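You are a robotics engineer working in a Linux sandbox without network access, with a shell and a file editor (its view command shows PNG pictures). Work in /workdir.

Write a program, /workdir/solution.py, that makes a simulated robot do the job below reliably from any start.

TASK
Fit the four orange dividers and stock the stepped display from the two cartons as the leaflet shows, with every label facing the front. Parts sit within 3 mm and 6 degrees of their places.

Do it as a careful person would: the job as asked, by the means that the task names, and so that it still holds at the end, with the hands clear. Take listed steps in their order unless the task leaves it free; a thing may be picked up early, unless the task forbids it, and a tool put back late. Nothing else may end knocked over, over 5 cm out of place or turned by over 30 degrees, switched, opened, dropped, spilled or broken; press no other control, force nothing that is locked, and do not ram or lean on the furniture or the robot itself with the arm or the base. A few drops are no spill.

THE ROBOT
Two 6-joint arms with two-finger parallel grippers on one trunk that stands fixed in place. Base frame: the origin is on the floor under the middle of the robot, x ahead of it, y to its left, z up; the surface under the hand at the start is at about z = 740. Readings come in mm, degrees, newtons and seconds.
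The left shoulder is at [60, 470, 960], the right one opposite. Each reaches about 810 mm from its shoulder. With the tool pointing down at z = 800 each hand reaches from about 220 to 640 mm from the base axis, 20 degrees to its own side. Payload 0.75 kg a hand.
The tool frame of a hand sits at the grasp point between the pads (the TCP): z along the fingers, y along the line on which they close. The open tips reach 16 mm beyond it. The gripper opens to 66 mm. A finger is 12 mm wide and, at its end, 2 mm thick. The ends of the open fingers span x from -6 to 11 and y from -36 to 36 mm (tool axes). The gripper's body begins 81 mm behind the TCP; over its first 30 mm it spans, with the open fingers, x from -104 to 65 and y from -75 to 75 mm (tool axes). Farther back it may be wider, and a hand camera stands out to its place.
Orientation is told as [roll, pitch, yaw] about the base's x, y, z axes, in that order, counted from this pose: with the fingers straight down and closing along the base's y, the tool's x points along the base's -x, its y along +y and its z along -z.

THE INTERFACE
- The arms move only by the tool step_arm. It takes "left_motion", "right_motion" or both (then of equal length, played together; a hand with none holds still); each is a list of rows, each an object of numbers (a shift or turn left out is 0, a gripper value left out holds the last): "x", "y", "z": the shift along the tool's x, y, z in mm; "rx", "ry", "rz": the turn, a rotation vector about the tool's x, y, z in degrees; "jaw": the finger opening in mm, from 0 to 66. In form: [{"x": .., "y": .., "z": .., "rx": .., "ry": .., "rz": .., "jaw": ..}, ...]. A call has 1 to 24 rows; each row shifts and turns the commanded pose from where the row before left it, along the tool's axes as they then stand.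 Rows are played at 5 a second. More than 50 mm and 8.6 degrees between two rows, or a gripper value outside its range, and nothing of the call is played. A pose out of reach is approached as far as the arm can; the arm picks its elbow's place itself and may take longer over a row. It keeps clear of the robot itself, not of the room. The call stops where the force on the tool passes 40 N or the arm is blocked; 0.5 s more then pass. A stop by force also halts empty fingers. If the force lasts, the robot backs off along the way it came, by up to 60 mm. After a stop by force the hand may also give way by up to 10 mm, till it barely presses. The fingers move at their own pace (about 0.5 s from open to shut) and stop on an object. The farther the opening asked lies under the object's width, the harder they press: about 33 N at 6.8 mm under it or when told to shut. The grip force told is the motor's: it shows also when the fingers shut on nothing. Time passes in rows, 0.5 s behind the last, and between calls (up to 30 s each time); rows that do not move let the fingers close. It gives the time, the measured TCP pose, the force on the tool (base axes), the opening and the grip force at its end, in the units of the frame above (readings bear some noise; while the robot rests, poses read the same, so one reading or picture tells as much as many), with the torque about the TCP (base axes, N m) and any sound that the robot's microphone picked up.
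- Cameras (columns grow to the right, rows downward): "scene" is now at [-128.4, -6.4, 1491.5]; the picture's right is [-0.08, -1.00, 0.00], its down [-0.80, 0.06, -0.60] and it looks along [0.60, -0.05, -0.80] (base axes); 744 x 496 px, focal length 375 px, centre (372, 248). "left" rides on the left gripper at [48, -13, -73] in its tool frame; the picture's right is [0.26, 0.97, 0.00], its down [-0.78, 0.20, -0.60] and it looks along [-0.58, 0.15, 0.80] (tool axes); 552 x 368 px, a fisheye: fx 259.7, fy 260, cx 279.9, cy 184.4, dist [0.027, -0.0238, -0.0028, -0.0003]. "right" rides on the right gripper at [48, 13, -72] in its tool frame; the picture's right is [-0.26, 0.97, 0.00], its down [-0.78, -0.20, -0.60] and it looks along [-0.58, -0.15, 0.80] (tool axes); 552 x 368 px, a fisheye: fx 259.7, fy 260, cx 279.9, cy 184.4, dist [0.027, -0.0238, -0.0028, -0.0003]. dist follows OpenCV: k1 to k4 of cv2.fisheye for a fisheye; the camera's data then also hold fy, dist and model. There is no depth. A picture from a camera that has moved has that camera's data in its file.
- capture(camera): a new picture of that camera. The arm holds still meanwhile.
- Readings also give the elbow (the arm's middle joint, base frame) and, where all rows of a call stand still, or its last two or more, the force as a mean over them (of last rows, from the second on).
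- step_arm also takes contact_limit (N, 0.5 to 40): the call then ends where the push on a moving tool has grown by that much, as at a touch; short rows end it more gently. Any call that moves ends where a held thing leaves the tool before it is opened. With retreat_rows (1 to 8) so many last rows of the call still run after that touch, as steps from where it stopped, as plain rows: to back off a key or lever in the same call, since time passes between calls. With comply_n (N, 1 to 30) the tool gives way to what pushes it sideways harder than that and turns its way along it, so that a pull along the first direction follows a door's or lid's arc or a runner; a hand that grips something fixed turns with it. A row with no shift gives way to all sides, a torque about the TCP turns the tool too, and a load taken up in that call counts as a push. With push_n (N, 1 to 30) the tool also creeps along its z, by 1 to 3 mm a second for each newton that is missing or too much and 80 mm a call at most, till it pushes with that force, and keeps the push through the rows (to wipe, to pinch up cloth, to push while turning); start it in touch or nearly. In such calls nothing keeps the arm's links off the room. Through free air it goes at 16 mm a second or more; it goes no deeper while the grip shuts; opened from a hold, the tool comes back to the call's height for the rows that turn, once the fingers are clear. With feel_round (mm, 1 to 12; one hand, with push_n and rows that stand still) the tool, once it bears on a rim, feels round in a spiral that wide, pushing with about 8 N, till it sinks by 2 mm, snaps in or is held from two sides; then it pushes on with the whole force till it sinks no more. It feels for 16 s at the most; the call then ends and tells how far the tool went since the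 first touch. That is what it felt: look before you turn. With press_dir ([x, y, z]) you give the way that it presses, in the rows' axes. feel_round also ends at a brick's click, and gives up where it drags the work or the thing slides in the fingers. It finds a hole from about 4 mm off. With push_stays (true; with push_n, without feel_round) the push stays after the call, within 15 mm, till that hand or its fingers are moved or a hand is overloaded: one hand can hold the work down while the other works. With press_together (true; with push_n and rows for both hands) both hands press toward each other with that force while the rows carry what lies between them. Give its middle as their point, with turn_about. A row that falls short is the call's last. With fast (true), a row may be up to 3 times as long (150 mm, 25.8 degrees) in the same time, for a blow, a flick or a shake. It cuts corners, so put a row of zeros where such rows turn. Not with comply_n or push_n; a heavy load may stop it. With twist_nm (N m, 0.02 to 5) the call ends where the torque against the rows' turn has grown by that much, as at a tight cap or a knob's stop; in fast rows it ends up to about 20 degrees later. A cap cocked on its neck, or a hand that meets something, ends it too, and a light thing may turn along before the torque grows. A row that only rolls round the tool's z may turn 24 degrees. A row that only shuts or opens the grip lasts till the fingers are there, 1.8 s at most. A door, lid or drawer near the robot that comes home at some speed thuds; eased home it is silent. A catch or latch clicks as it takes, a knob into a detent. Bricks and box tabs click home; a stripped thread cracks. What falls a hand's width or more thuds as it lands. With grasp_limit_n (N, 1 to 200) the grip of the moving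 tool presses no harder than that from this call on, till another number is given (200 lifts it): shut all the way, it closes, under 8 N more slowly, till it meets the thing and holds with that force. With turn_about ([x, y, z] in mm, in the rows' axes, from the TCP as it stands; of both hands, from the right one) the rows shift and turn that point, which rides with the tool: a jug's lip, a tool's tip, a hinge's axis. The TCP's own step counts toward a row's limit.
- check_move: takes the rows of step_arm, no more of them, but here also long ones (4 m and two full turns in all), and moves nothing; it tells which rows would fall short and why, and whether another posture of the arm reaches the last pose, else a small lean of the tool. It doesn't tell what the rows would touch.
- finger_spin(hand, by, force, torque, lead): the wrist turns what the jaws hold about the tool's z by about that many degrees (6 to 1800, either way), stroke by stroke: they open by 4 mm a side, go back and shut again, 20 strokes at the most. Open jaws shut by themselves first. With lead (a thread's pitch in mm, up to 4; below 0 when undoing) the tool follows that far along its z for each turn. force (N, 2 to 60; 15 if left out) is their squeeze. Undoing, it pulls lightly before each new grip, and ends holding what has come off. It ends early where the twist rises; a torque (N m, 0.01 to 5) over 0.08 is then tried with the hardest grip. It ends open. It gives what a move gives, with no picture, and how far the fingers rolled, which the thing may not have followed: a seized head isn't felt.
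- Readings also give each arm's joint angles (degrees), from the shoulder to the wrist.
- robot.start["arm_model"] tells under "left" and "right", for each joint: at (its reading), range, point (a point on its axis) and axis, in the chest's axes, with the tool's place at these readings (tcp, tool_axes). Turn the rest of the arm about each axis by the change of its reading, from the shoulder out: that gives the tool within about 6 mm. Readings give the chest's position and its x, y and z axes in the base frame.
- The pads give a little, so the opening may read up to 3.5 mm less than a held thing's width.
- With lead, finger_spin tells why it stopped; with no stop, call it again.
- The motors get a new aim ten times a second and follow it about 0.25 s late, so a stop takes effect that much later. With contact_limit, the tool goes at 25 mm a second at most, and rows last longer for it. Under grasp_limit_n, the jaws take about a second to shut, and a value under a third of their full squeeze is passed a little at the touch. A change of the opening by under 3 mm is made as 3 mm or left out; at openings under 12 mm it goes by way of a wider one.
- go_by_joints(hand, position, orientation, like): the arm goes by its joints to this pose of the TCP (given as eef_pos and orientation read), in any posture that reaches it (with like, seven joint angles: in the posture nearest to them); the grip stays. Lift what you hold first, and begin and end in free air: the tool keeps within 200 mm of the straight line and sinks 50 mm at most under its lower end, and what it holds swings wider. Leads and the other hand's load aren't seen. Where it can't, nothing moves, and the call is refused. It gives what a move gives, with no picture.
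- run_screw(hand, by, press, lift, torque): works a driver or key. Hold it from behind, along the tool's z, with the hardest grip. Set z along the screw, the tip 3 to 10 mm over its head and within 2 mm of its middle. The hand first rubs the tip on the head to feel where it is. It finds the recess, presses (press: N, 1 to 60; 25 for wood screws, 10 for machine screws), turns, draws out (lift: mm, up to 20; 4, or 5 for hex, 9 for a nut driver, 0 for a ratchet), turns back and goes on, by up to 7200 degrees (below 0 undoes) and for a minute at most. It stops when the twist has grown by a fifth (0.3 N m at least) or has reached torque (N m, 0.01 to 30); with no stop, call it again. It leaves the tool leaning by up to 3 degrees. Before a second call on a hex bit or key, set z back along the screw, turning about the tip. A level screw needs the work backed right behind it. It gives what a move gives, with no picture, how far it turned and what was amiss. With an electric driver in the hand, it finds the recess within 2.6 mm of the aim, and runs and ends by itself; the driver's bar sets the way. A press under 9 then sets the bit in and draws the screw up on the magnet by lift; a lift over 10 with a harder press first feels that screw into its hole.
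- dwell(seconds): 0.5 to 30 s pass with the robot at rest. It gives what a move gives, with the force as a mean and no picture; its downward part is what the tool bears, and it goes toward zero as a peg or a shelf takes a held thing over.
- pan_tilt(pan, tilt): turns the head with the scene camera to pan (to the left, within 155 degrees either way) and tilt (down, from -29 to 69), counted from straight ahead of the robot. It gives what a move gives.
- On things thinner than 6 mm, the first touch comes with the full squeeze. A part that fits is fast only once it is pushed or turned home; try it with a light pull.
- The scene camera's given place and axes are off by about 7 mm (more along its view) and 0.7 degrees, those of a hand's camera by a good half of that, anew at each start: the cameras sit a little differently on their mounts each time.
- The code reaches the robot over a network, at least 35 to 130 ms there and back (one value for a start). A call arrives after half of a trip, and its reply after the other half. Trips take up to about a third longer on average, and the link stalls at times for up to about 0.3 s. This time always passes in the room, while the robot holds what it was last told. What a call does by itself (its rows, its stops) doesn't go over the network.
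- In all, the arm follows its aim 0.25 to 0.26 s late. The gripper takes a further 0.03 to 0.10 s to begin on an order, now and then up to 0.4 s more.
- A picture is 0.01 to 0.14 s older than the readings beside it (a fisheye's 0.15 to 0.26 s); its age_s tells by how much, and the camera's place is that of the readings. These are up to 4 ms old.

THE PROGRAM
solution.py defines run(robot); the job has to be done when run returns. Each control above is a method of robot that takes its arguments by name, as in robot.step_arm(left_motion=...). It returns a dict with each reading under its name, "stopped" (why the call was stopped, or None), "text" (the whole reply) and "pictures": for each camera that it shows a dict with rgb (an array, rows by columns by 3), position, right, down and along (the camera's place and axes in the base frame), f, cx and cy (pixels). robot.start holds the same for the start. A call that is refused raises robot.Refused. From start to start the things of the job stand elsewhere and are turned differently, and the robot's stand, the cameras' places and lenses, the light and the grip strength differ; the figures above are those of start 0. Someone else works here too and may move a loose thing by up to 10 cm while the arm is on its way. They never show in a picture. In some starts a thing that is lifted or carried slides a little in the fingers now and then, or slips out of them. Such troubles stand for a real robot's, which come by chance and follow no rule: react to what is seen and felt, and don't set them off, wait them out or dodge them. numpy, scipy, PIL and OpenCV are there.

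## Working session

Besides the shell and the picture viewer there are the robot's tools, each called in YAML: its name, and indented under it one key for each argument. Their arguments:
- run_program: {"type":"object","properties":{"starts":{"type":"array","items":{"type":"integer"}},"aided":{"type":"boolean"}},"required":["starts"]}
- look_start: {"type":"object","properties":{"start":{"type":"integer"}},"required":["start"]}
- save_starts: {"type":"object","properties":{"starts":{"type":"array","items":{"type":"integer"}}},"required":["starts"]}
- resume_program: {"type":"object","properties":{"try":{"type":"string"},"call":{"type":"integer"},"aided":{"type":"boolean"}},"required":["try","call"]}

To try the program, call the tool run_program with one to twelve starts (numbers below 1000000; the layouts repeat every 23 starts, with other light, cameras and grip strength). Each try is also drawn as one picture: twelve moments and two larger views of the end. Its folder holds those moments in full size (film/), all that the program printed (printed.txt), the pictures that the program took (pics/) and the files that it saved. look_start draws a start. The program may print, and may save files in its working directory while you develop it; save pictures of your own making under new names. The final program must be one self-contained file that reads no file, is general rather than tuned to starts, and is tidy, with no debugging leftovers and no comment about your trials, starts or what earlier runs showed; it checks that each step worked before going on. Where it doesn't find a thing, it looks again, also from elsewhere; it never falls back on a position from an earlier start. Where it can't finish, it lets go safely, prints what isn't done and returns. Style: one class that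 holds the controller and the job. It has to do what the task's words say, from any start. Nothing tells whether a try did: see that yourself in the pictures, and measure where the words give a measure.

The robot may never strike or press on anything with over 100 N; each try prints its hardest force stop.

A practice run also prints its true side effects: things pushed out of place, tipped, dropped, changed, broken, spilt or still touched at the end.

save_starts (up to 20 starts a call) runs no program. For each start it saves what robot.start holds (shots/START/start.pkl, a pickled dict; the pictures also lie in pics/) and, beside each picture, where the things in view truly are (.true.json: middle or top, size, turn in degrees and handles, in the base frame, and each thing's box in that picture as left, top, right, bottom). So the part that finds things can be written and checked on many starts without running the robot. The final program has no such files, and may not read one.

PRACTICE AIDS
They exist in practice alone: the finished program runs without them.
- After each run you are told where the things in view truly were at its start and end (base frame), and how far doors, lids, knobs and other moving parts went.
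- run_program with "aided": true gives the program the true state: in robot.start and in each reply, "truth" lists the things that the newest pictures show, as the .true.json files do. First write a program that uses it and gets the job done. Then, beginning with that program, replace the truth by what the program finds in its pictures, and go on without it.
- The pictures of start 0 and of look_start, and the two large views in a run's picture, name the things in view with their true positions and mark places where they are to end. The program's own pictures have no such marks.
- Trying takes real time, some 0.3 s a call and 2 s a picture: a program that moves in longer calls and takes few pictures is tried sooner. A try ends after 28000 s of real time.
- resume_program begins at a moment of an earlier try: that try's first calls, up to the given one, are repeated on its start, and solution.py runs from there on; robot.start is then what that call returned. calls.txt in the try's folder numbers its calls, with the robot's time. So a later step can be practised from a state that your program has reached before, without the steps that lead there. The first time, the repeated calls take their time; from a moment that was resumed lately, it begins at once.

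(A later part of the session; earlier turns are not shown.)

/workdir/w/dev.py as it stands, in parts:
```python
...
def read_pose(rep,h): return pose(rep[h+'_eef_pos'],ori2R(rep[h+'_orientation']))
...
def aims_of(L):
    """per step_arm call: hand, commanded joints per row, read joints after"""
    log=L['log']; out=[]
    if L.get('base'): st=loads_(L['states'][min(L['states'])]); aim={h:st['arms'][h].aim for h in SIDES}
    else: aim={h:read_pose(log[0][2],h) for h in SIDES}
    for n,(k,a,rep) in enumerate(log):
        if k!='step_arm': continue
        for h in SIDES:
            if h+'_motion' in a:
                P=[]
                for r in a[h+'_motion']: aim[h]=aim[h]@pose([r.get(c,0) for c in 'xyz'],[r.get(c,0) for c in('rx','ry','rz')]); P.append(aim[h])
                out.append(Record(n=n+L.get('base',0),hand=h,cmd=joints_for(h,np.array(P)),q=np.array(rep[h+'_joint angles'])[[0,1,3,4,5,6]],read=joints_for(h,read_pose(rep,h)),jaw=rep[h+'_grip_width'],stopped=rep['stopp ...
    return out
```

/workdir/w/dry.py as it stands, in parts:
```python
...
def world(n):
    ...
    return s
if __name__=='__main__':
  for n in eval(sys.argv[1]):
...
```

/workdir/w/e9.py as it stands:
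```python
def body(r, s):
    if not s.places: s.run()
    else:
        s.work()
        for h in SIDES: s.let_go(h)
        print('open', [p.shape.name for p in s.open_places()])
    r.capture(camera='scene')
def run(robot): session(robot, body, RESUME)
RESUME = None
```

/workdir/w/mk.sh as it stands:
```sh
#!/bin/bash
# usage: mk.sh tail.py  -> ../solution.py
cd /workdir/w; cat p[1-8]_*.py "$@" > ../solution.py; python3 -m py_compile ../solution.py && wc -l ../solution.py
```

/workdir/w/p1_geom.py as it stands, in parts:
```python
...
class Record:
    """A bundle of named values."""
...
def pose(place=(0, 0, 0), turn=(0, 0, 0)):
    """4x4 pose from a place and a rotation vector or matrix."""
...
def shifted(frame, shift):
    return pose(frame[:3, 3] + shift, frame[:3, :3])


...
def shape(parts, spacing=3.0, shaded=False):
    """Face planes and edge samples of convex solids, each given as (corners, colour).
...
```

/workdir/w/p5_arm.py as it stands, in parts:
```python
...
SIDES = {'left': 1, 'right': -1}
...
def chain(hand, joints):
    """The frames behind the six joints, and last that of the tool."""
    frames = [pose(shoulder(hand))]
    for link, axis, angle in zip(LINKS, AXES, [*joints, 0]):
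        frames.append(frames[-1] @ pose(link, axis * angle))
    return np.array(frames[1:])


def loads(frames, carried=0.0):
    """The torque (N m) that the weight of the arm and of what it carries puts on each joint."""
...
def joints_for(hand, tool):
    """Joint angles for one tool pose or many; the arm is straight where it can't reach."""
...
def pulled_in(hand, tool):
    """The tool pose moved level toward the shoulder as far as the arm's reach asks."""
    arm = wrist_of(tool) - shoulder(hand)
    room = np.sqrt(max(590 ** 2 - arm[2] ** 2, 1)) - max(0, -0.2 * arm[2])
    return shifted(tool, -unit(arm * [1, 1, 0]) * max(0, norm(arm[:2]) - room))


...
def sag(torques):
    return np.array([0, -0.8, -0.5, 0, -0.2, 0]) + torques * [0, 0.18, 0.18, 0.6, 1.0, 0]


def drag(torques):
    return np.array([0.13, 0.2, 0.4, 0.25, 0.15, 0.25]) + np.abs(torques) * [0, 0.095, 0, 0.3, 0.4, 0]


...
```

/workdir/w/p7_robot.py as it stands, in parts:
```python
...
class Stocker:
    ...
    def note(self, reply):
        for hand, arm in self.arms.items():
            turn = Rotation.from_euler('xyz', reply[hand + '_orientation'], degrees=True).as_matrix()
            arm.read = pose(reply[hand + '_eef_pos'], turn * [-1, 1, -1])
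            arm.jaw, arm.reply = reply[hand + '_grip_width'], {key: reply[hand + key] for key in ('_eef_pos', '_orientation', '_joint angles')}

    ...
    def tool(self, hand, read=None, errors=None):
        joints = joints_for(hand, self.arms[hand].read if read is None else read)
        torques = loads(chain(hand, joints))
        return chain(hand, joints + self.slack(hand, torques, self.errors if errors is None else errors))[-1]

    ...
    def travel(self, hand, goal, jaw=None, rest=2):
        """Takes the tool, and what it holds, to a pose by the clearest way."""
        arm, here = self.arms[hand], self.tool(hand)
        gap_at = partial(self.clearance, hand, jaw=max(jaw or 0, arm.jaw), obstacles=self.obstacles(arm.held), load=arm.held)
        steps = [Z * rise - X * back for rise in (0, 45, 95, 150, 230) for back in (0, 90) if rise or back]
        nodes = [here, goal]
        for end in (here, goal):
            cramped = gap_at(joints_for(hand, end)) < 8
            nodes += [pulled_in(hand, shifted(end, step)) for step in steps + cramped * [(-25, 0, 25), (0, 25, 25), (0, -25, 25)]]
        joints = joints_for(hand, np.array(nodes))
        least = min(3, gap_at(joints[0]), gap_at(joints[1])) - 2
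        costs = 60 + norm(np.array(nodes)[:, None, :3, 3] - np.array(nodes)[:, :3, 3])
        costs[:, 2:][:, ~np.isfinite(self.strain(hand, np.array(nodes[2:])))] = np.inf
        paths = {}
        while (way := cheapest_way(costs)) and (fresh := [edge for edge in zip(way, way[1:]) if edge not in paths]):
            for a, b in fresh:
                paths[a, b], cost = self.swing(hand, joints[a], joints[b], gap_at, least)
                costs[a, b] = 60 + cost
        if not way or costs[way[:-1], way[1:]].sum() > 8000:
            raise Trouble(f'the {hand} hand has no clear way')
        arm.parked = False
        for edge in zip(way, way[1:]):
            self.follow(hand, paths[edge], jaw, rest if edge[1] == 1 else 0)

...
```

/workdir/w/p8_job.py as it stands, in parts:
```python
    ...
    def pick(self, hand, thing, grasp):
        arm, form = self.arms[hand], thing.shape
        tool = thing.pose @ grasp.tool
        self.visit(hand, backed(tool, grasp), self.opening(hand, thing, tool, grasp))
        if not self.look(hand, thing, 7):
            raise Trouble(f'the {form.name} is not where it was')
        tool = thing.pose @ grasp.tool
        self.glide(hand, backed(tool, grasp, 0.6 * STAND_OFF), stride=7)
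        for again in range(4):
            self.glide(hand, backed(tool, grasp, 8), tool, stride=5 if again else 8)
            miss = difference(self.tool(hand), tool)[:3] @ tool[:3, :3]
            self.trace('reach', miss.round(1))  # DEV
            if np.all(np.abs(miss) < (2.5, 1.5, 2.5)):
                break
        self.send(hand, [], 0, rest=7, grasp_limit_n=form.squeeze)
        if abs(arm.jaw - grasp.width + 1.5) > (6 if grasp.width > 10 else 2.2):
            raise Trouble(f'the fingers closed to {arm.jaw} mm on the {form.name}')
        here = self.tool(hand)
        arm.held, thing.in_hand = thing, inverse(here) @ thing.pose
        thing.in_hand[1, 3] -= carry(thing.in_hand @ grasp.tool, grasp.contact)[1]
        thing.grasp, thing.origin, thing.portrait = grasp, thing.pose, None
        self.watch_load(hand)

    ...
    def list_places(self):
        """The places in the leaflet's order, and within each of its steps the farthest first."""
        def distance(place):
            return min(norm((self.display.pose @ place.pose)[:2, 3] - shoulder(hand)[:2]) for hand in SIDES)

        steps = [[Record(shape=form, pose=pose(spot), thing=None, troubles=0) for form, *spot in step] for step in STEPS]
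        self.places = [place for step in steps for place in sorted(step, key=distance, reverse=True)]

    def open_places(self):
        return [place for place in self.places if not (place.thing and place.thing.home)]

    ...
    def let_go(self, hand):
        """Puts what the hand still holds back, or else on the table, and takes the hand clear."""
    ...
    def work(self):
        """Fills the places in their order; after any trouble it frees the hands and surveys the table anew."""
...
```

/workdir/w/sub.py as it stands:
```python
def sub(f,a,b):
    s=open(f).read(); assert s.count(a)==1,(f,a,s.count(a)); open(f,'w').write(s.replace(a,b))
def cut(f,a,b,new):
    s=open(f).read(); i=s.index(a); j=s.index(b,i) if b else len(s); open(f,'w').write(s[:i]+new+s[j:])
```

run_program:
  starts: [30,23,28,34,35,37,41,44]
  aided: true

```text
start 30: the program ran to its end; ended at 2 s after 1 calls; force stops 0; side effects: none; picture: runs/021_start30/film.png
truly, at the start (base frame, mm): shelf divider middle [436.0, 34.0, 772.0], turned -88.0 degrees; shelf divider middle [438.0, -16.0, 772.0], turned -88.0 degrees; shelf divider middle [440.0, -66.0, 772.0], turned -88.0 degrees; shelf divider middle [441.0, -116.0, 772.0], turned -88.0 degrees; baby talc bottle middle [749.0, 438.0, 828.0], turned -48.0 degrees; baby talc bottle middle [762.0, 344.0, 828.0], turned -133.0 degrees; body spray can middle [634.0, -344.0, 808.0], turned -44.0 degrees; body spray can middle [613.0, -432.0, 808.0], turned -149.0 degrees; blue gel bottle middle [530.0, -411.0, 812.0], turned -34.0 degrees; mint toothpaste box middle [666.0, 382.0, 761.0], turned -79.0 degrees; mint toothpaste box middle [591.0, 372.0, 761.0], turned -88.0 degrees; cotton swab tub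 middle [552.0, -324.0, 787.0], turned -169.0 degrees; cotton swab tub middle [448.0, -391.0, 787.0], turned -64.0 degrees; school glue bottle middle [469.0, -304.0, 798.0], turned -159.0 degrees; divider rest middle [439.0, -41.0, 752.0], turned -88.0 degrees; shallow carton middle [541.0, -368.0, 757.0], turned -104.0 degrees
truly, at the end (base frame, mm): shelf divider middle [436.0, 34.0, 772.0], turned -88.0 degrees; shelf divider middle [438.0, -16.0, 772.0], turned -88.0 degrees; shelf divider middle [440.0, -66.0, 772.0], turned -88.0 degrees; shelf divider middle [441.0, -116.0, 772.0], turned -88.0 degrees; baby talc bottle middle [749.0, 438.0, 828.0], turned -48.0 degrees; baby talc bottle middle [762.0, 344.0, 828.0], turned -133.0 degrees; body spray can middle [634.0, -344.0, 808.0], turned -44.0 degrees; body spray can middle [613.0, -432.0, 808.0], turned -149.0 degrees; blue gel bottle middle [530.0, -411.0, 812.0], turned -34.0 degrees; mint toothpaste box middle [666.0, 382.0, 761.0], turned -79.0 degrees; mint toothpaste box middle [591.0, 372.0, 761.0], turned -88.0 degrees; cotton swab tub middle [552.0, -324.0, 787.0], turned -169.0 degrees; cotton swab tub middle [448.0, -391.0, 787.0], turned -64.0 degrees; school glue bottle middle [469.0, -304.0, 798.0], turned -159.0 degrees; divider rest middle [439.0, -41.0, 752.0], turned -88.0 degrees; shallow carton middle [541.0, -368.0, 757.0], turned -104.0 degrees
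Traceback (most recent call last):
TypeError: can't multiply sequence by non-int of type 'numpy.bool'
calls 1 time 1
 legs 0

start 23: the program ran to its end; ended at 1 s after 1 calls; force stops 0; side effects: none; picture: runs/021_start23/film.png
truly, at the start (base frame, mm): shelf divider middle [398.0, 34.0, 772.0], turned -83.0 degrees; shelf divider middle [404.0, -16.0, 772.0], turned -83.0 degrees; shelf divider middle [410.0, -65.0, 772.0], turned -83.0 degrees; shelf divider middle [416.0, -115.0, 772.0], turned -83.0 degrees; baby talc bottle middle [623.0, 451.0, 828.0], turned -29.0 degrees; baby talc bottle middle [664.0, 366.0, 828.0], turned -114.0 degrees; body spray can middle [630.0, -338.0, 808.0], turned -21.0 degrees; body spray can middle [644.0, -427.0, 808.0], turned -126.0 degrees; blue gel bottle middle [560.0, -440.0, 812.0], turned -11.0 degrees; mint toothpaste box middle [561.0, 371.0, 761.0], turned -60.0 degrees; mint toothpaste box middle [494.0, 338.0, 761.0], turned -69.0 degrees; cotton swab tub middle [546.0, -351.0, 787.0], turned -146.0 degrees; cotton swab tub middle [476.0, -452.0, 787.0], turned -41.0 degrees; school glue bottle middle [462.0, -363.0, 798.0], turned -136.0 degrees; divider rest middle [407.0, -40.0, 752.0], turned -83.0 degrees; shallow carton middle [553.0, -395.0, 757.0], turned -81.0 degrees
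truly, at the end (base frame, mm): shelf divider middle [398.0, 34.0, 772.0], turned -83.0 degrees; shelf divider middle [404.0, -16.0, 772.0], turned -83.0 degrees; shelf divider middle [410.0, -65.0, 772.0], turned -83.0 degrees; shelf divider middle [416.0, -115.0, 772.0], turned -83.0 degrees; baby talc bottle middle [623.0, 451.0, 828.0], turned -29.0 degrees; baby talc bottle middle [664.0, 366.0, 828.0], turned -114.0 degrees; body spray can middle [630.0, -338.0, 808.0], turned -21.0 degrees; body spray can middle [644.0, -427.0, 808.0], turned -126.0 degrees; blue gel bottle middle [560.0, -440.0, 812.0], turned -11.0 degrees; mint toothpaste box middle [561.0, 371.0, 761.0], turned -60.0 degrees; mint toothpaste box middle [494.0, 338.0, 761.0], turned -69.0 degrees; cotton swab tub middle [546.0, -351.0, 787.0], turned -146.0 degrees; cotton swab tub middle [476.0, -452.0, 787.0], turned -41.0 degrees; school glue bottle middle [462.0, -363.0, 798.0], turned -136.0 degrees; divider rest middle [407.0, -40.0, 752.0], turned -83.0 degrees; shallow carton middle [553.0, -395.0, 757.0], turned -81.0 degrees
Traceback (most recent call last):
TypeError: can't multiply sequence by non-int of type 'numpy.bool'
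calls 1 time 1
 legs 0

start 28: the program ran to its end; ended at 1 s after 1 calls; force stops 0; side effects: none; picture: runs/021_start28/film.png
truly, at the start (base frame, mm): shelf divider middle [438.0, 14.0, 772.0], turned -110.0 degrees; shelf divider middle [421.0, -33.0, 772.0], turned -110.0 degrees; shelf divider middle [404.0, -80.0, 772.0], turned -110.0 degrees; shelf divider middle [387.0, -127.0, 772.0], turned -110.0 degrees; baby talc bottle middle [636.0, 440.0, 828.0], turned -34.0 degrees; baby talc bottle middle [669.0, 351.0, 828.0], turned -119.0 degrees; body spray can middle [704.0, -293.0, 808.0], turned -4.0 degrees; body spray can middle [743.0, -374.0, 808.0], turned -109.0 degrees; blue gel bottle middle [667.0, -412.0, 812.0], turned 6.0 degrees; mint toothpaste box middle [568.0, 366.0, 761.0], turned -65.0 degrees; mint toothpaste box middle [497.0, 340.0, 761.0], turned -74.0 degrees; cotton swab tub middle [627.0, -331.0, 787.0], turned -129.0 degrees; cotton swab tub middle [591.0, -449.0, 787.0], turned -24.0 degrees; school glue bottle middle [551.0, -368.0, 798.0], turned -119.0 degrees; divider rest middle [413.0, -56.0, 752.0], turned -110.0 degrees
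truly, at the end (base frame, mm): shelf divider middle [438.0, 14.0, 772.0], turned -110.0 degrees; shelf divider middle [421.0, -33.0, 772.0], turned -110.0 degrees; shelf divider middle [404.0, -80.0, 772.0], turned -110.0 degrees; shelf divider middle [387.0, -127.0, 772.0], turned -110.0 degrees; baby talc bottle middle [636.0, 440.0, 828.0], turned -34.0 degrees; baby talc bottle middle [669.0, 351.0, 828.0], turned -119.0 degrees; body spray can middle [704.0, -293.0, 808.0], turned -4.0 degrees; body spray can middle [743.0, -374.0, 808.0], turned -109.0 degrees; blue gel bottle middle [667.0, -412.0, 812.0], turned 6.0 degrees; mint toothpaste box middle [568.0, 366.0, 761.0], turned -65.0 degrees; mint toothpaste box middle [497.0, 340.0, 761.0], turned -74.0 degrees; cotton swab tub middle [627.0, -331.0, 787.0], turned -129.0 degrees; cotton swab tub middle [591.0, -449.0, 787.0], turned -24.0 degrees; school glue bottle middle [551.0, -368.0, 798.0], turned -119.0 degrees; divider rest middle [413.0, -56.0, 752.0], turned -110.0 degrees
Traceback (most recent call last):
TypeError: can't multiply sequence by non-int of type 'numpy.bool'
calls 1 time 1
 legs 0

start 34: the program ran to its end; ended at 2 s after 1 calls; force stops 0; side effects: none; picture: runs/021_start34/film.png
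truly, at the start (base frame, mm): shelf divider middle [429.0, -8.0, 772.0], turned -84.0 degrees; shelf divider middle [435.0, -58.0, 772.0], turned -84.0 degrees; shelf divider middle [440.0, -108.0, 772.0], turned -84.0 degrees; shelf divider middle [446.0, -157.0, 772.0], turned -84.0 degrees; baby talc bottle middle [609.0, 476.0, 828.0], turned -75.0 degrees; baby talc bottle middle [576.0, 386.0, 828.0], turned -160.0 degrees; body spray can middle [702.0, -295.0, 808.0], turned -23.0 degrees; body spray can middle [713.0, -385.0, 808.0], turned -128.0 degrees; blue gel bottle middle [629.0, -395.0, 812.0], turned -13.0 degrees; mint toothpaste box middle [509.0, 464.0, 761.0], turned -106.0 degrees; mint toothpaste box middle [438.0, 489.0, 761.0], turned -115.0 degrees; cotton swab tub middle [618.0, -306.0, 787.0], turned -148.0 degrees; cotton swab tub middle [545.0, -405.0, 787.0], turned -43.0 degrees; school glue bottle middle [534.0, -316.0, 798.0], turned -138.0 degrees; divider rest middle [437.0, -83.0, 752.0], turned -84.0 degrees
truly, at the end (base frame, mm): shelf divider middle [429.0, -8.0, 772.0], turned -84.0 degrees; shelf divider middle [435.0, -58.0, 772.0], turned -84.0 degrees; shelf divider middle [440.0, -108.0, 772.0], turned -84.0 degrees; shelf divider middle [446.0, -157.0, 772.0], turned -84.0 degrees; baby talc bottle middle [609.0, 476.0, 828.0], turned -75.0 degrees; baby talc bottle middle [576.0, 386.0, 828.0], turned -160.0 degrees; body spray can middle [702.0, -295.0, 808.0], turned -23.0 degrees; body spray can middle [713.0, -385.0, 808.0], turned -128.0 degrees; blue gel bottle middle [629.0, -395.0, 812.0], turned -13.0 degrees; mint toothpaste box middle [509.0, 464.0, 761.0], turned -106.0 degrees; mint toothpaste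 box middle [438.0, 489.0, 761.0], turned -115.0 degrees; cotton swab tub middle [618.0, -306.0, 787.0], turned -148.0 degrees; cotton swab tub middle [545.0, -405.0, 787.0], turned -43.0 degrees; school glue bottle middle [534.0, -316.0, 798.0], turned -138.0 degrees; divider rest middle [437.0, -83.0, 752.0], turned -84.0 degrees
Traceback (most recent call last):
TypeError: can't multiply sequence by non-int of type 'numpy.bool'
calls 1 time 1
 legs 0

start 35: the program ran to its end; ended at 2 s after 1 calls; force stops 0; side effects: none; picture: runs/021_start35/film.png
truly, at the start (base frame, mm): shelf divider middle [425.0, -33.0, 772.0], turned -111.0 degrees; shelf divider middle [407.0, -80.0, 772.0], turned -111.0 degrees; shelf divider middle [389.0, -127.0, 772.0], turned -111.0 degrees; shelf divider middle [372.0, -173.0, 772.0], turned -111.0 degrees; baby talc bottle middle [682.0, 372.0, 828.0], turned -46.0 degrees; baby talc bottle middle [697.0, 278.0, 828.0], turned -131.0 degrees; body spray can middle [611.0, -382.0, 808.0], turned -40.0 degrees; body spray can middle [596.0, -471.0, 808.0], turned -145.0 degrees; blue gel bottle middle [512.0, -456.0, 812.0], turned -30.0 degrees; mint toothpaste box middle [600.0, 313.0, 761.0], turned -77.0 degrees; mint toothpaste box middle [526.0, 300.0, 761.0], turned -86.0 degrees; cotton swab tub middle [527.0, -368.0, 787.0], turned -165.0 degrees; cotton swab tub middle [428.0, -442.0, 787.0], turned -60.0 degrees; school glue bottle middle [443.0, -353.0, 798.0], turned -155.0 degrees; shallow carton middle [519.0, -412.0, 757.0], turned -100.0 degrees; divider rest middle [398.0, -103.0, 752.0], turned -111.0 degrees
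truly, at the end (base frame, mm): shelf divider middle [425.0, -33.0, 772.0], turned -111.0 degrees; shelf divider middle [407.0, -80.0, 772.0], turned -111.0 degrees; shelf divider middle [389.0, -127.0, 772.0], turned -111.0 degrees; shelf divider middle [372.0, -173.0, 772.0], turned -111.0 degrees; baby talc bottle middle [682.0, 372.0, 828.0], turned -46.0 degrees; baby talc bottle middle [697.0, 278.0, 828.0], turned -131.0 degrees; body spray can middle [611.0, -382.0, 808.0], turned -40.0 degrees; body spray can middle [596.0, -471.0, 808.0], turned -145.0 degrees; blue gel bottle middle [512.0, -456.0, 812.0], turned -30.0 degrees; mint toothpaste box middle [600.0, 313.0, 761.0], turned -77.0 degrees; mint toothpaste box middle [526.0, 300.0, 761.0], turned -86.0 degrees; cotton swab tub middle [527.0, -368.0, 787.0], turned -165.0 degrees; cotton swab tub middle [428.0, -442.0, 787.0], turned -60.0 degrees; school glue bottle middle [443.0, -353.0, 798.0], turned -155.0 degrees; shallow carton middle [519.0, -412.0, 757.0], turned -100.0 degrees; divider rest middle [398.0, -103.0, 752.0], turned -111.0 degrees
Traceback (most recent call last):
TypeError: can't multiply sequence by non-int of type 'numpy.bool'
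calls 1 time 1
 legs 0

start 37: the program ran to its end; ended at 2 s after 1 calls; force stops 0; side effects: none; picture: runs/021_start37/film.png
truly, at the start (base frame, mm): shelf divider middle [427.0, 140.0, 772.0], turned -108.0 degrees; shelf divider middle [412.0, 93.0, 772.0], turned -108.0 degrees; shelf divider middle [397.0, 45.0, 772.0], turned -108.0 degrees; shelf divider middle [381.0, -3.0, 772.0], turned -108.0 degrees; baby talc bottle middle [743.0, 373.0, 828.0], turned -72.0 degrees; baby talc bottle middle [716.0, 282.0, 828.0], turned -157.0 degrees; body spray can middle [727.0, -384.0, 808.0], turned -39.0 degrees; body spray can middle [714.0, -473.0, 808.0], turned -144.0 degrees; blue gel bottle middle [630.0, -460.0, 812.0], turned -29.0 degrees; mint toothpaste box middle [644.0, 355.0, 761.0], turned -103.0 degrees; mint toothpaste box middle [572.0, 377.0, 761.0], turned -112.0 degrees; cotton swab tub middle [643.0, -371.0, 787.0], turned -164.0 degrees; cotton swab tub middle [546.0, -448.0, 787.0], turned -59.0 degrees; school glue bottle middle [559.0, -359.0, 798.0], turned -154.0 degrees; divider rest middle [404.0, 69.0, 752.0], turned -108.0 degrees
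truly, at the end (base frame, mm): shelf divider middle [427.0, 140.0, 772.0], turned -108.0 degrees; shelf divider middle [412.0, 93.0, 772.0], turned -108.0 degrees; shelf divider middle [397.0, 45.0, 772.0], turned -108.0 degrees; shelf divider middle [381.0, -3.0, 772.0], turned -108.0 degrees; baby talc bottle middle [743.0, 373.0, 828.0], turned -72.0 degrees; baby talc bottle middle [716.0, 282.0, 828.0], turned -157.0 degrees; body spray can middle [727.0, -384.0, 808.0], turned -39.0 degrees; body spray can middle [714.0, -473.0, 808.0], turned -144.0 degrees; blue gel bottle middle [630.0, -460.0, 812.0], turned -29.0 degrees; mint toothpaste box middle [644.0, 355.0, 761.0], turned -103.0 degrees; mint toothpaste box middle [572.0, 377.0, 761.0], turned -112.0 degrees; cotton swab tub middle [643.0, -371.0, 787.0], turned -164.0 degrees; cotton swab tub middle [546.0, -448.0, 787.0], turned -59.0 degrees; school glue bottle middle [559.0, -359.0, 798.0], turned -154.0 degrees; divider rest middle [404.0, 69.0, 752.0], turned -108.0 degrees
Traceback (most recent call last):
TypeError: can't multiply sequence by non-int of type 'numpy.bool'
calls 1 time 1
 legs 0

start 41: the program ran to its end; ended at 2 s after 1 calls; force stops 0; side effects: none; picture: runs/021_start41/film.png
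truly, at the start (base frame, mm): shelf divider middle [430.0, 124.0, 772.0], turned -111.0 degrees; shelf divider middle [412.0, 78.0, 772.0], turned -111.0 degrees; shelf divider middle [394.0, 31.0, 772.0], turned -111.0 degrees; shelf divider middle [376.0, -15.0, 772.0], turned -111.0 degrees; baby talc bottle middle [613.0, 539.0, 828.0], turned -28.0 degrees; baby talc bottle middle [656.0, 454.0, 828.0], turned -113.0 degrees; body spray can middle [643.0, -304.0, 808.0], turned -31.0 degrees; body spray can middle [641.0, -394.0, 808.0], turned -136.0 degrees; blue gel bottle middle [556.0, -392.0, 812.0], turned -21.0 degrees; mint toothpaste box middle [553.0, 458.0, 761.0], turned -59.0 degrees; mint toothpaste box middle [486.0, 424.0, 761.0], turned -68.0 degrees; cotton swab tub middle [558.0, -302.0, 787.0], turned -156.0 degrees; cotton swab tub middle [471.0, -390.0, 787.0], turned -51.0 degrees; school glue bottle middle [473.0, -300.0, 798.0], turned -146.0 degrees; divider rest middle [403.0, 54.0, 752.0], turned -111.0 degrees; shallow carton middle [557.0, -347.0, 757.0], turned -91.0 degrees
truly, at the end (base frame, mm): shelf divider middle [430.0, 124.0, 772.0], turned -111.0 degrees; shelf divider middle [412.0, 78.0, 772.0], turned -111.0 degrees; shelf divider middle [394.0, 31.0, 772.0], turned -111.0 degrees; shelf divider middle [376.0, -15.0, 772.0], turned -111.0 degrees; baby talc bottle middle [613.0, 539.0, 828.0], turned -28.0 degrees; baby talc bottle middle [656.0, 454.0, 828.0], turned -113.0 degrees; body spray can middle [643.0, -304.0, 808.0], turned -31.0 degrees; body spray can middle [641.0, -394.0, 808.0], turned -136.0 degrees; blue gel bottle middle [556.0, -392.0, 812.0], turned -21.0 degrees; mint toothpaste box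 middle [553.0, 458.0, 761.0], turned -59.0 degrees; mint toothpaste box middle [486.0, 424.0, 761.0], turned -68.0 degrees; cotton swab tub middle [558.0, -302.0, 787.0], turned -156.0 degrees; cotton swab tub middle [471.0, -390.0, 787.0], turned -51.0 degrees; school glue bottle middle [473.0, -300.0, 798.0], turned -146.0 degrees; divider rest middle [403.0, 54.0, 752.0], turned -111.0 degrees; shallow carton middle [557.0, -347.0, 757.0], turned -91.0 degrees
Traceback (most recent call last):
TypeError: can't multiply sequence by non-int of type 'numpy.bool'
calls 1 time 1
 legs 0

start 44: the program ran to its end; ended at 1 s after 1 calls; force stops 0; side effects: none; picture: runs/021_start44/film.png
truly, at the start (base frame, mm): shelf divider middle [450.0, 27.0, 772.0], turned -89.0 degrees; shelf divider middle [451.0, -23.0, 772.0], turned -89.0 degrees; shelf divider middle [452.0, -73.0, 772.0], turned -89.0 degrees; shelf divider middle [453.0, -123.0, 772.0], turned -89.0 degrees; baby talc bottle middle [765.0, 460.0, 828.0], turned -69.0 degrees; baby talc bottle middle [741.0, 368.0, 828.0], turned -154.0 degrees; body spray can middle [681.0, -361.0, 808.0], turned -57.0 degrees; body spray can middle [640.0, -442.0, 808.0], turned -162.0 degrees; blue gel bottle middle [564.0, -403.0, 812.0], turned -47.0 degrees; mint toothpaste box middle [666.0, 439.0, 761.0], turned -100.0 degrees; mint toothpaste box middle [594.0, 458.0, 761.0], turned -109.0 degrees; cotton swab tub middle [605.0, -323.0, 787.0], turned 178.0 degrees; cotton swab tub middle [489.0, -365.0, 787.0], turned -77.0 degrees; school glue bottle middle [529.0, -285.0, 798.0], turned -172.0 degrees; divider rest middle [452.0, -48.0, 752.0], turned -89.0 degrees
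truly, at the end (base frame, mm): shelf divider middle [450.0, 27.0, 772.0], turned -89.0 degrees; shelf divider middle [451.0, -23.0, 772.0], turned -89.0 degrees; shelf divider middle [452.0, -73.0, 772.0], turned -89.0 degrees; shelf divider middle [453.0, -123.0, 772.0], turned -89.0 degrees; baby talc bottle middle [765.0, 460.0, 828.0], turned -69.0 degrees; baby talc bottle middle [741.0, 368.0, 828.0], turned -154.0 degrees; body spray can middle [681.0, -361.0, 808.0], turned -57.0 degrees; body spray can middle [640.0, -442.0, 808.0], turned -162.0 degrees; blue gel bottle middle [564.0, -403.0, 812.0], turned -47.0 degrees; mint toothpaste box middle [666.0, 439.0, 761.0], turned -100.0 degrees; mint toothpaste box middle [594.0, 458.0, 761.0], turned -109.0 degrees; cotton swab tub middle [605.0, -323.0, 787.0], turned 178.0 degrees; cotton swab tub middle [489.0, -365.0, 787.0], turned -77.0 degrees; school glue bottle middle [529.0, -285.0, 798.0], turned -172.0 degrees; divider rest middle [452.0, -48.0, 752.0], turned -89.0 degrees
Traceback (most recent call last):
TypeError: can't multiply sequence by non-int of type 'numpy.bool'
calls 1 time 1
 legs 0
```

```bash
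cd /workdir/w; export OMP_NUM_THREADS=1 OPENBLAS_NUM_THREADS=1; cat > t.py <<'E'
from sub import *
sub('p7_robot.py','''            cramped = gap_at(joints_for(hand, end)) < 8
            nodes += [pulled_in(hand, shifted(end, step)) for step in steps + cramped * [(-25, 0, 25), (0, 25, 25), (0, -25, 25)]]
''','''            dodges = [(-25, 0, 25), (0, 25, 25), (0, -25, 25)] if gap_at(joints_for(hand, end)) < 8 else []
            nodes += [pulled_in(hand, shifted(end, step)) for step in steps + dodges]
''')
E
python3 t.py; cat > mock.py <<'E'
# runs the job's logic on an ideal robot with ideal sight: mock.py "layouts"
from dry import *
import dev, dry
class Bot:
    class Refused(Exception): pass
    def __init__(s,start): s.start=start; s.cmd={h:read_pose(start,h) for h in SIDES}; s.jaw={h:66. for h in SIDES}; s.n=0; s.rng=np.random.default_rng(0); s.want=None
    def reply(s):
        out=dict(stopped=None,text='')
        for h in SIDES:
            q=joints_for(h,s.cmd[h]); tq=loads(chain(h,q)); T=chain(h,q+sag(tq)-drag(tq)*s.job.arms[h].way+s.rng.normal(0,.06,6))[-1]
            out.update({h+'_eef_pos':T[:3,3],h+'_orientation':Rotation.from_matrix(T[:3,:3]*[-1,1,-1]).as_euler('xyz',degrees=True),h+'_grip_width':s.jaw[h],h+'_joint angles':[0]*7,h+'_wrist_force':[0,0,0]})
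        return out
    def step_arm(s,**k):
        s.n+=1
        for h in SIDES:
            for r in k.get(h+'_motion',[]):
                assert np.all(np.isfinite(list(r.values())))
                s.cmd[h]=s.cmd[h]@pose([r.get(c,0) for c in 'xyz'],[r.get(c,0) for c in('rx','ry','rz')])
                if 'jaw' in r: s.jaw[h]=r['jaw'] or (s.want.width-1.5 if 'grasp_limit_n' in k else 0)
        return s.reply()
class Ideal(Stocker):
    def trace(s,tag,*a):
        if tag=='leg': l=a[0]; g=l.grasp.tool; s.out.append('%s:%s%d%s'%(l.thing.shape.name[:3],l.hand[0],np.degrees(np.arccos(np.clip(-(l.thing.pose@g)[2,2],-1,1))).round(),'' if l.last else '>'))
    def look(s,hand,thing,span,any_heading=False): thing.known=True; return Record(label=1,match=1)
    def watch_load(s,hand): t=s.arms[hand].held; t.pose=s.tool(hand)@t.in_hand; t.portrait=t.shape
    def survey(s,close=True):
        for t in s.all:
            if t not in s.things: s.things.append(t)
    def pick(s,hand,thing,grasp): s.robot.want=grasp; return super().pick(hand,thing,grasp)
def ideal(n):
    w=world(n); r=Bot(w.robot.start); s=r.job=Ideal(r); s.display.pose=w.display.pose; s.things=w.things; s.all=list(w.things); s.out=[]; s.list_places(); return s
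def play(s,n=''):
    t0=time.time(); s.work()
    for h in SIDES: s.let_go(h)
    print(n,' '.join(s.out),'| open',[p.shape.name for p in s.open_places()],'calls',s.robot.n,'%.0fs'%(time.time()-t0),flush=True)
if __name__=='__main__':
    for n in eval(sys.argv[1]): play(ideal(n),n)
E
timeout 570 python3 mock.py "(1,9)"
```

```text
Looking again: the divider does not stay in its place.
Looking again: the divider does not stay in its place.
Looking again: the divider does not stay in its place.
Looking again: the divider does not stay in its place.
Looking again: the divider does not stay in its place.
Looking again: the divider does not stay in its place.
Looking again: the divider does not stay in its place.
Looking again: the divider does not stay in its place.
Looking again: the divider does not stay in its place.
1 div:l60 div:l60 div:l60 div:l60 div:l60 div:l60 div:l60 div:l60 div:l60 div:l60 div:l60 div:l60 div:l60 div:l60 div:l60 div:l60 div:l60 div:l60 div:l60 div:l60 div:l60 div:l60 div:l60 div:l60 div:l60 div:l60 div:l60 div:l60 div:l60 div:l60 div:l60 div:l60 div:l60 div:l60 div:l60 div:l60 div:l60 div:l60 div:l60 div:l60 div:l60 div:l60 div:l60 div:l60 div:l60 div:l60 div:l60 div:r35 div:r35 div:r35 div:r35 div:r35 div:r35 div:r35 div:r35 div:r35 div:r35 div:r35 div:r35 div:r35 div:r35 div:r35 div:r35 div:r35 div:r35 div:r35 div:r35 div:r35 div:r35 div:r35 div:r35 div:r35 div:r35 div:r35 div:r35 div:r35 div:r35 div:r35 div:r35 div:r35 div:r35 div:r35 div:r35 div:r35 div:r35 div:r35 div:r35 div:r35 div:r35 div:r35 div:r35 div:r35 div:r35 div:r35 div:r35 div:r35 div:r35 div:l35 div:l35 div:l35 div:l35 div:r24 div:r24 div:r24 div:r24 div:r24 div:r24 div:r24 div:r24 can:r45> can:r53 tal:l45 gel:r24> can:r45 tal:l35 gel:r35 too:l14 too:l12> too:l18 tub:r35 tub:r24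 glu:r24 | open ['divider'] calls 1933 258s
Looking again: the divider does not stay in its place.
Looking again: the divider does not stay in its place.
Looking again: the divider does not stay in its place.
Looking again: the divider does not stay in its place.
9 div:l60 div:l60 div:l60 div:l60 div:l60 div:l60 div:l60 div:l60 div:l60 div:l60 div:l60 div:l60 div:l60 div:l60 div:l60 div:l60 div:l60 div:l60 div:l60 div:l60 div:l60 div:l60 div:l60 div:l60 div:l60 div:l60 div:l60 div:l60 div:l60 div:l60 div:l60 div:r35 div:r35 div:r35 div:r35 div:r35 div:r35 div:r35 div:r35 div:r35 div:r35 div:r35 div:r35 div:r35 div:r35 div:r35 div:r35 div:r35 div:r35 div:l35 div:r24 div:r24 div:r24 div:r24 div:r24 can:r24> can:r53 tal:l45 can:r35 tal:l60 gel:r35 too:l14 too:l14 tub:r35 tub:r24 glu:r24 | open [] calls 1069 157s
```

```bash
cd /workdir/w; export OMP_NUM_THREADS=1 OPENBLAS_NUM_THREADS=1; sed -i 's/thing.known=True; return Record(label=1/thing.known=True; thing.pose=s.stances(thing)[0]; return Record(label=1/' mock.py; (timeout 570 python3 mock.py "(7,0,5,11)" > o1.txt 2>&1 &) ; timeout 570 python3 mock.py "(12,14,18,21)"; sleep 5; cat o1.txt; ./mk.sh rec.py e9.py; rm -rf ../runs/021_*
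```

```text
12 div:r56 div:r24 div:r45 div:r24 tal:l53 can:r24> can:r45 tal:l45 can:r35 gel:r24 too:l18 too:l12> too:l18 tub:r24 tub:r24 glu:r24 | open [] calls 319 46s
14 div:l53 div:r35 div:l35 div:r24 can:r24> can:r53 tal:l45 can:r53 tal:l45 gel:r35 too:l14 too:l18 tub:r35 tub:r24 glu:r24 | open [] calls 292 47s
18 div:r53 div:l45 div:r24 div:l24 can:r24> can:r53 can:r24> can:l45 gel:r35 tal:l35 tal:l24 too:l14 too:l14 tub:r35 tub:r45 glu:r24 | open [] calls 292 38s
21 div:r45 div:l45 div:r24 div:l24 can:r24> can:r53 can:r24> can:l45 gel:r35 tal:l45 tal:l45 too:l14 too:l14 tub:r24 tub:r45 glu:r24 | open [] calls 297 45s
7 div:l60 div:r35 div:l35 div:r24 can:r24> can:r53 tal:l45 can:r35 tal:l45 gel:r35 too:l14 too:l18 tub:r35 tub:r24 glu:r24 | open [] calls 291 44s
0 div:l53 div:r35 div:l35 div:r24 can:r24> can:r53 tal:l45 can:r45 tal:l35 gel:r35 too:l14 too:l12> too:l18 tub:r35 tub:r24 glu:r24 | open [] calls 296 46s
5 div:l53 div:r35 div:l35 div:r24 can:r35> can:r53 tal:l45 can:r35> can:r35 tal:l35 gel:r45 too:l14 too:l12> too:l18 tub:r35 tub:r24 glu:r24 | open [] calls 313 53s
1881 ../solution.py
```

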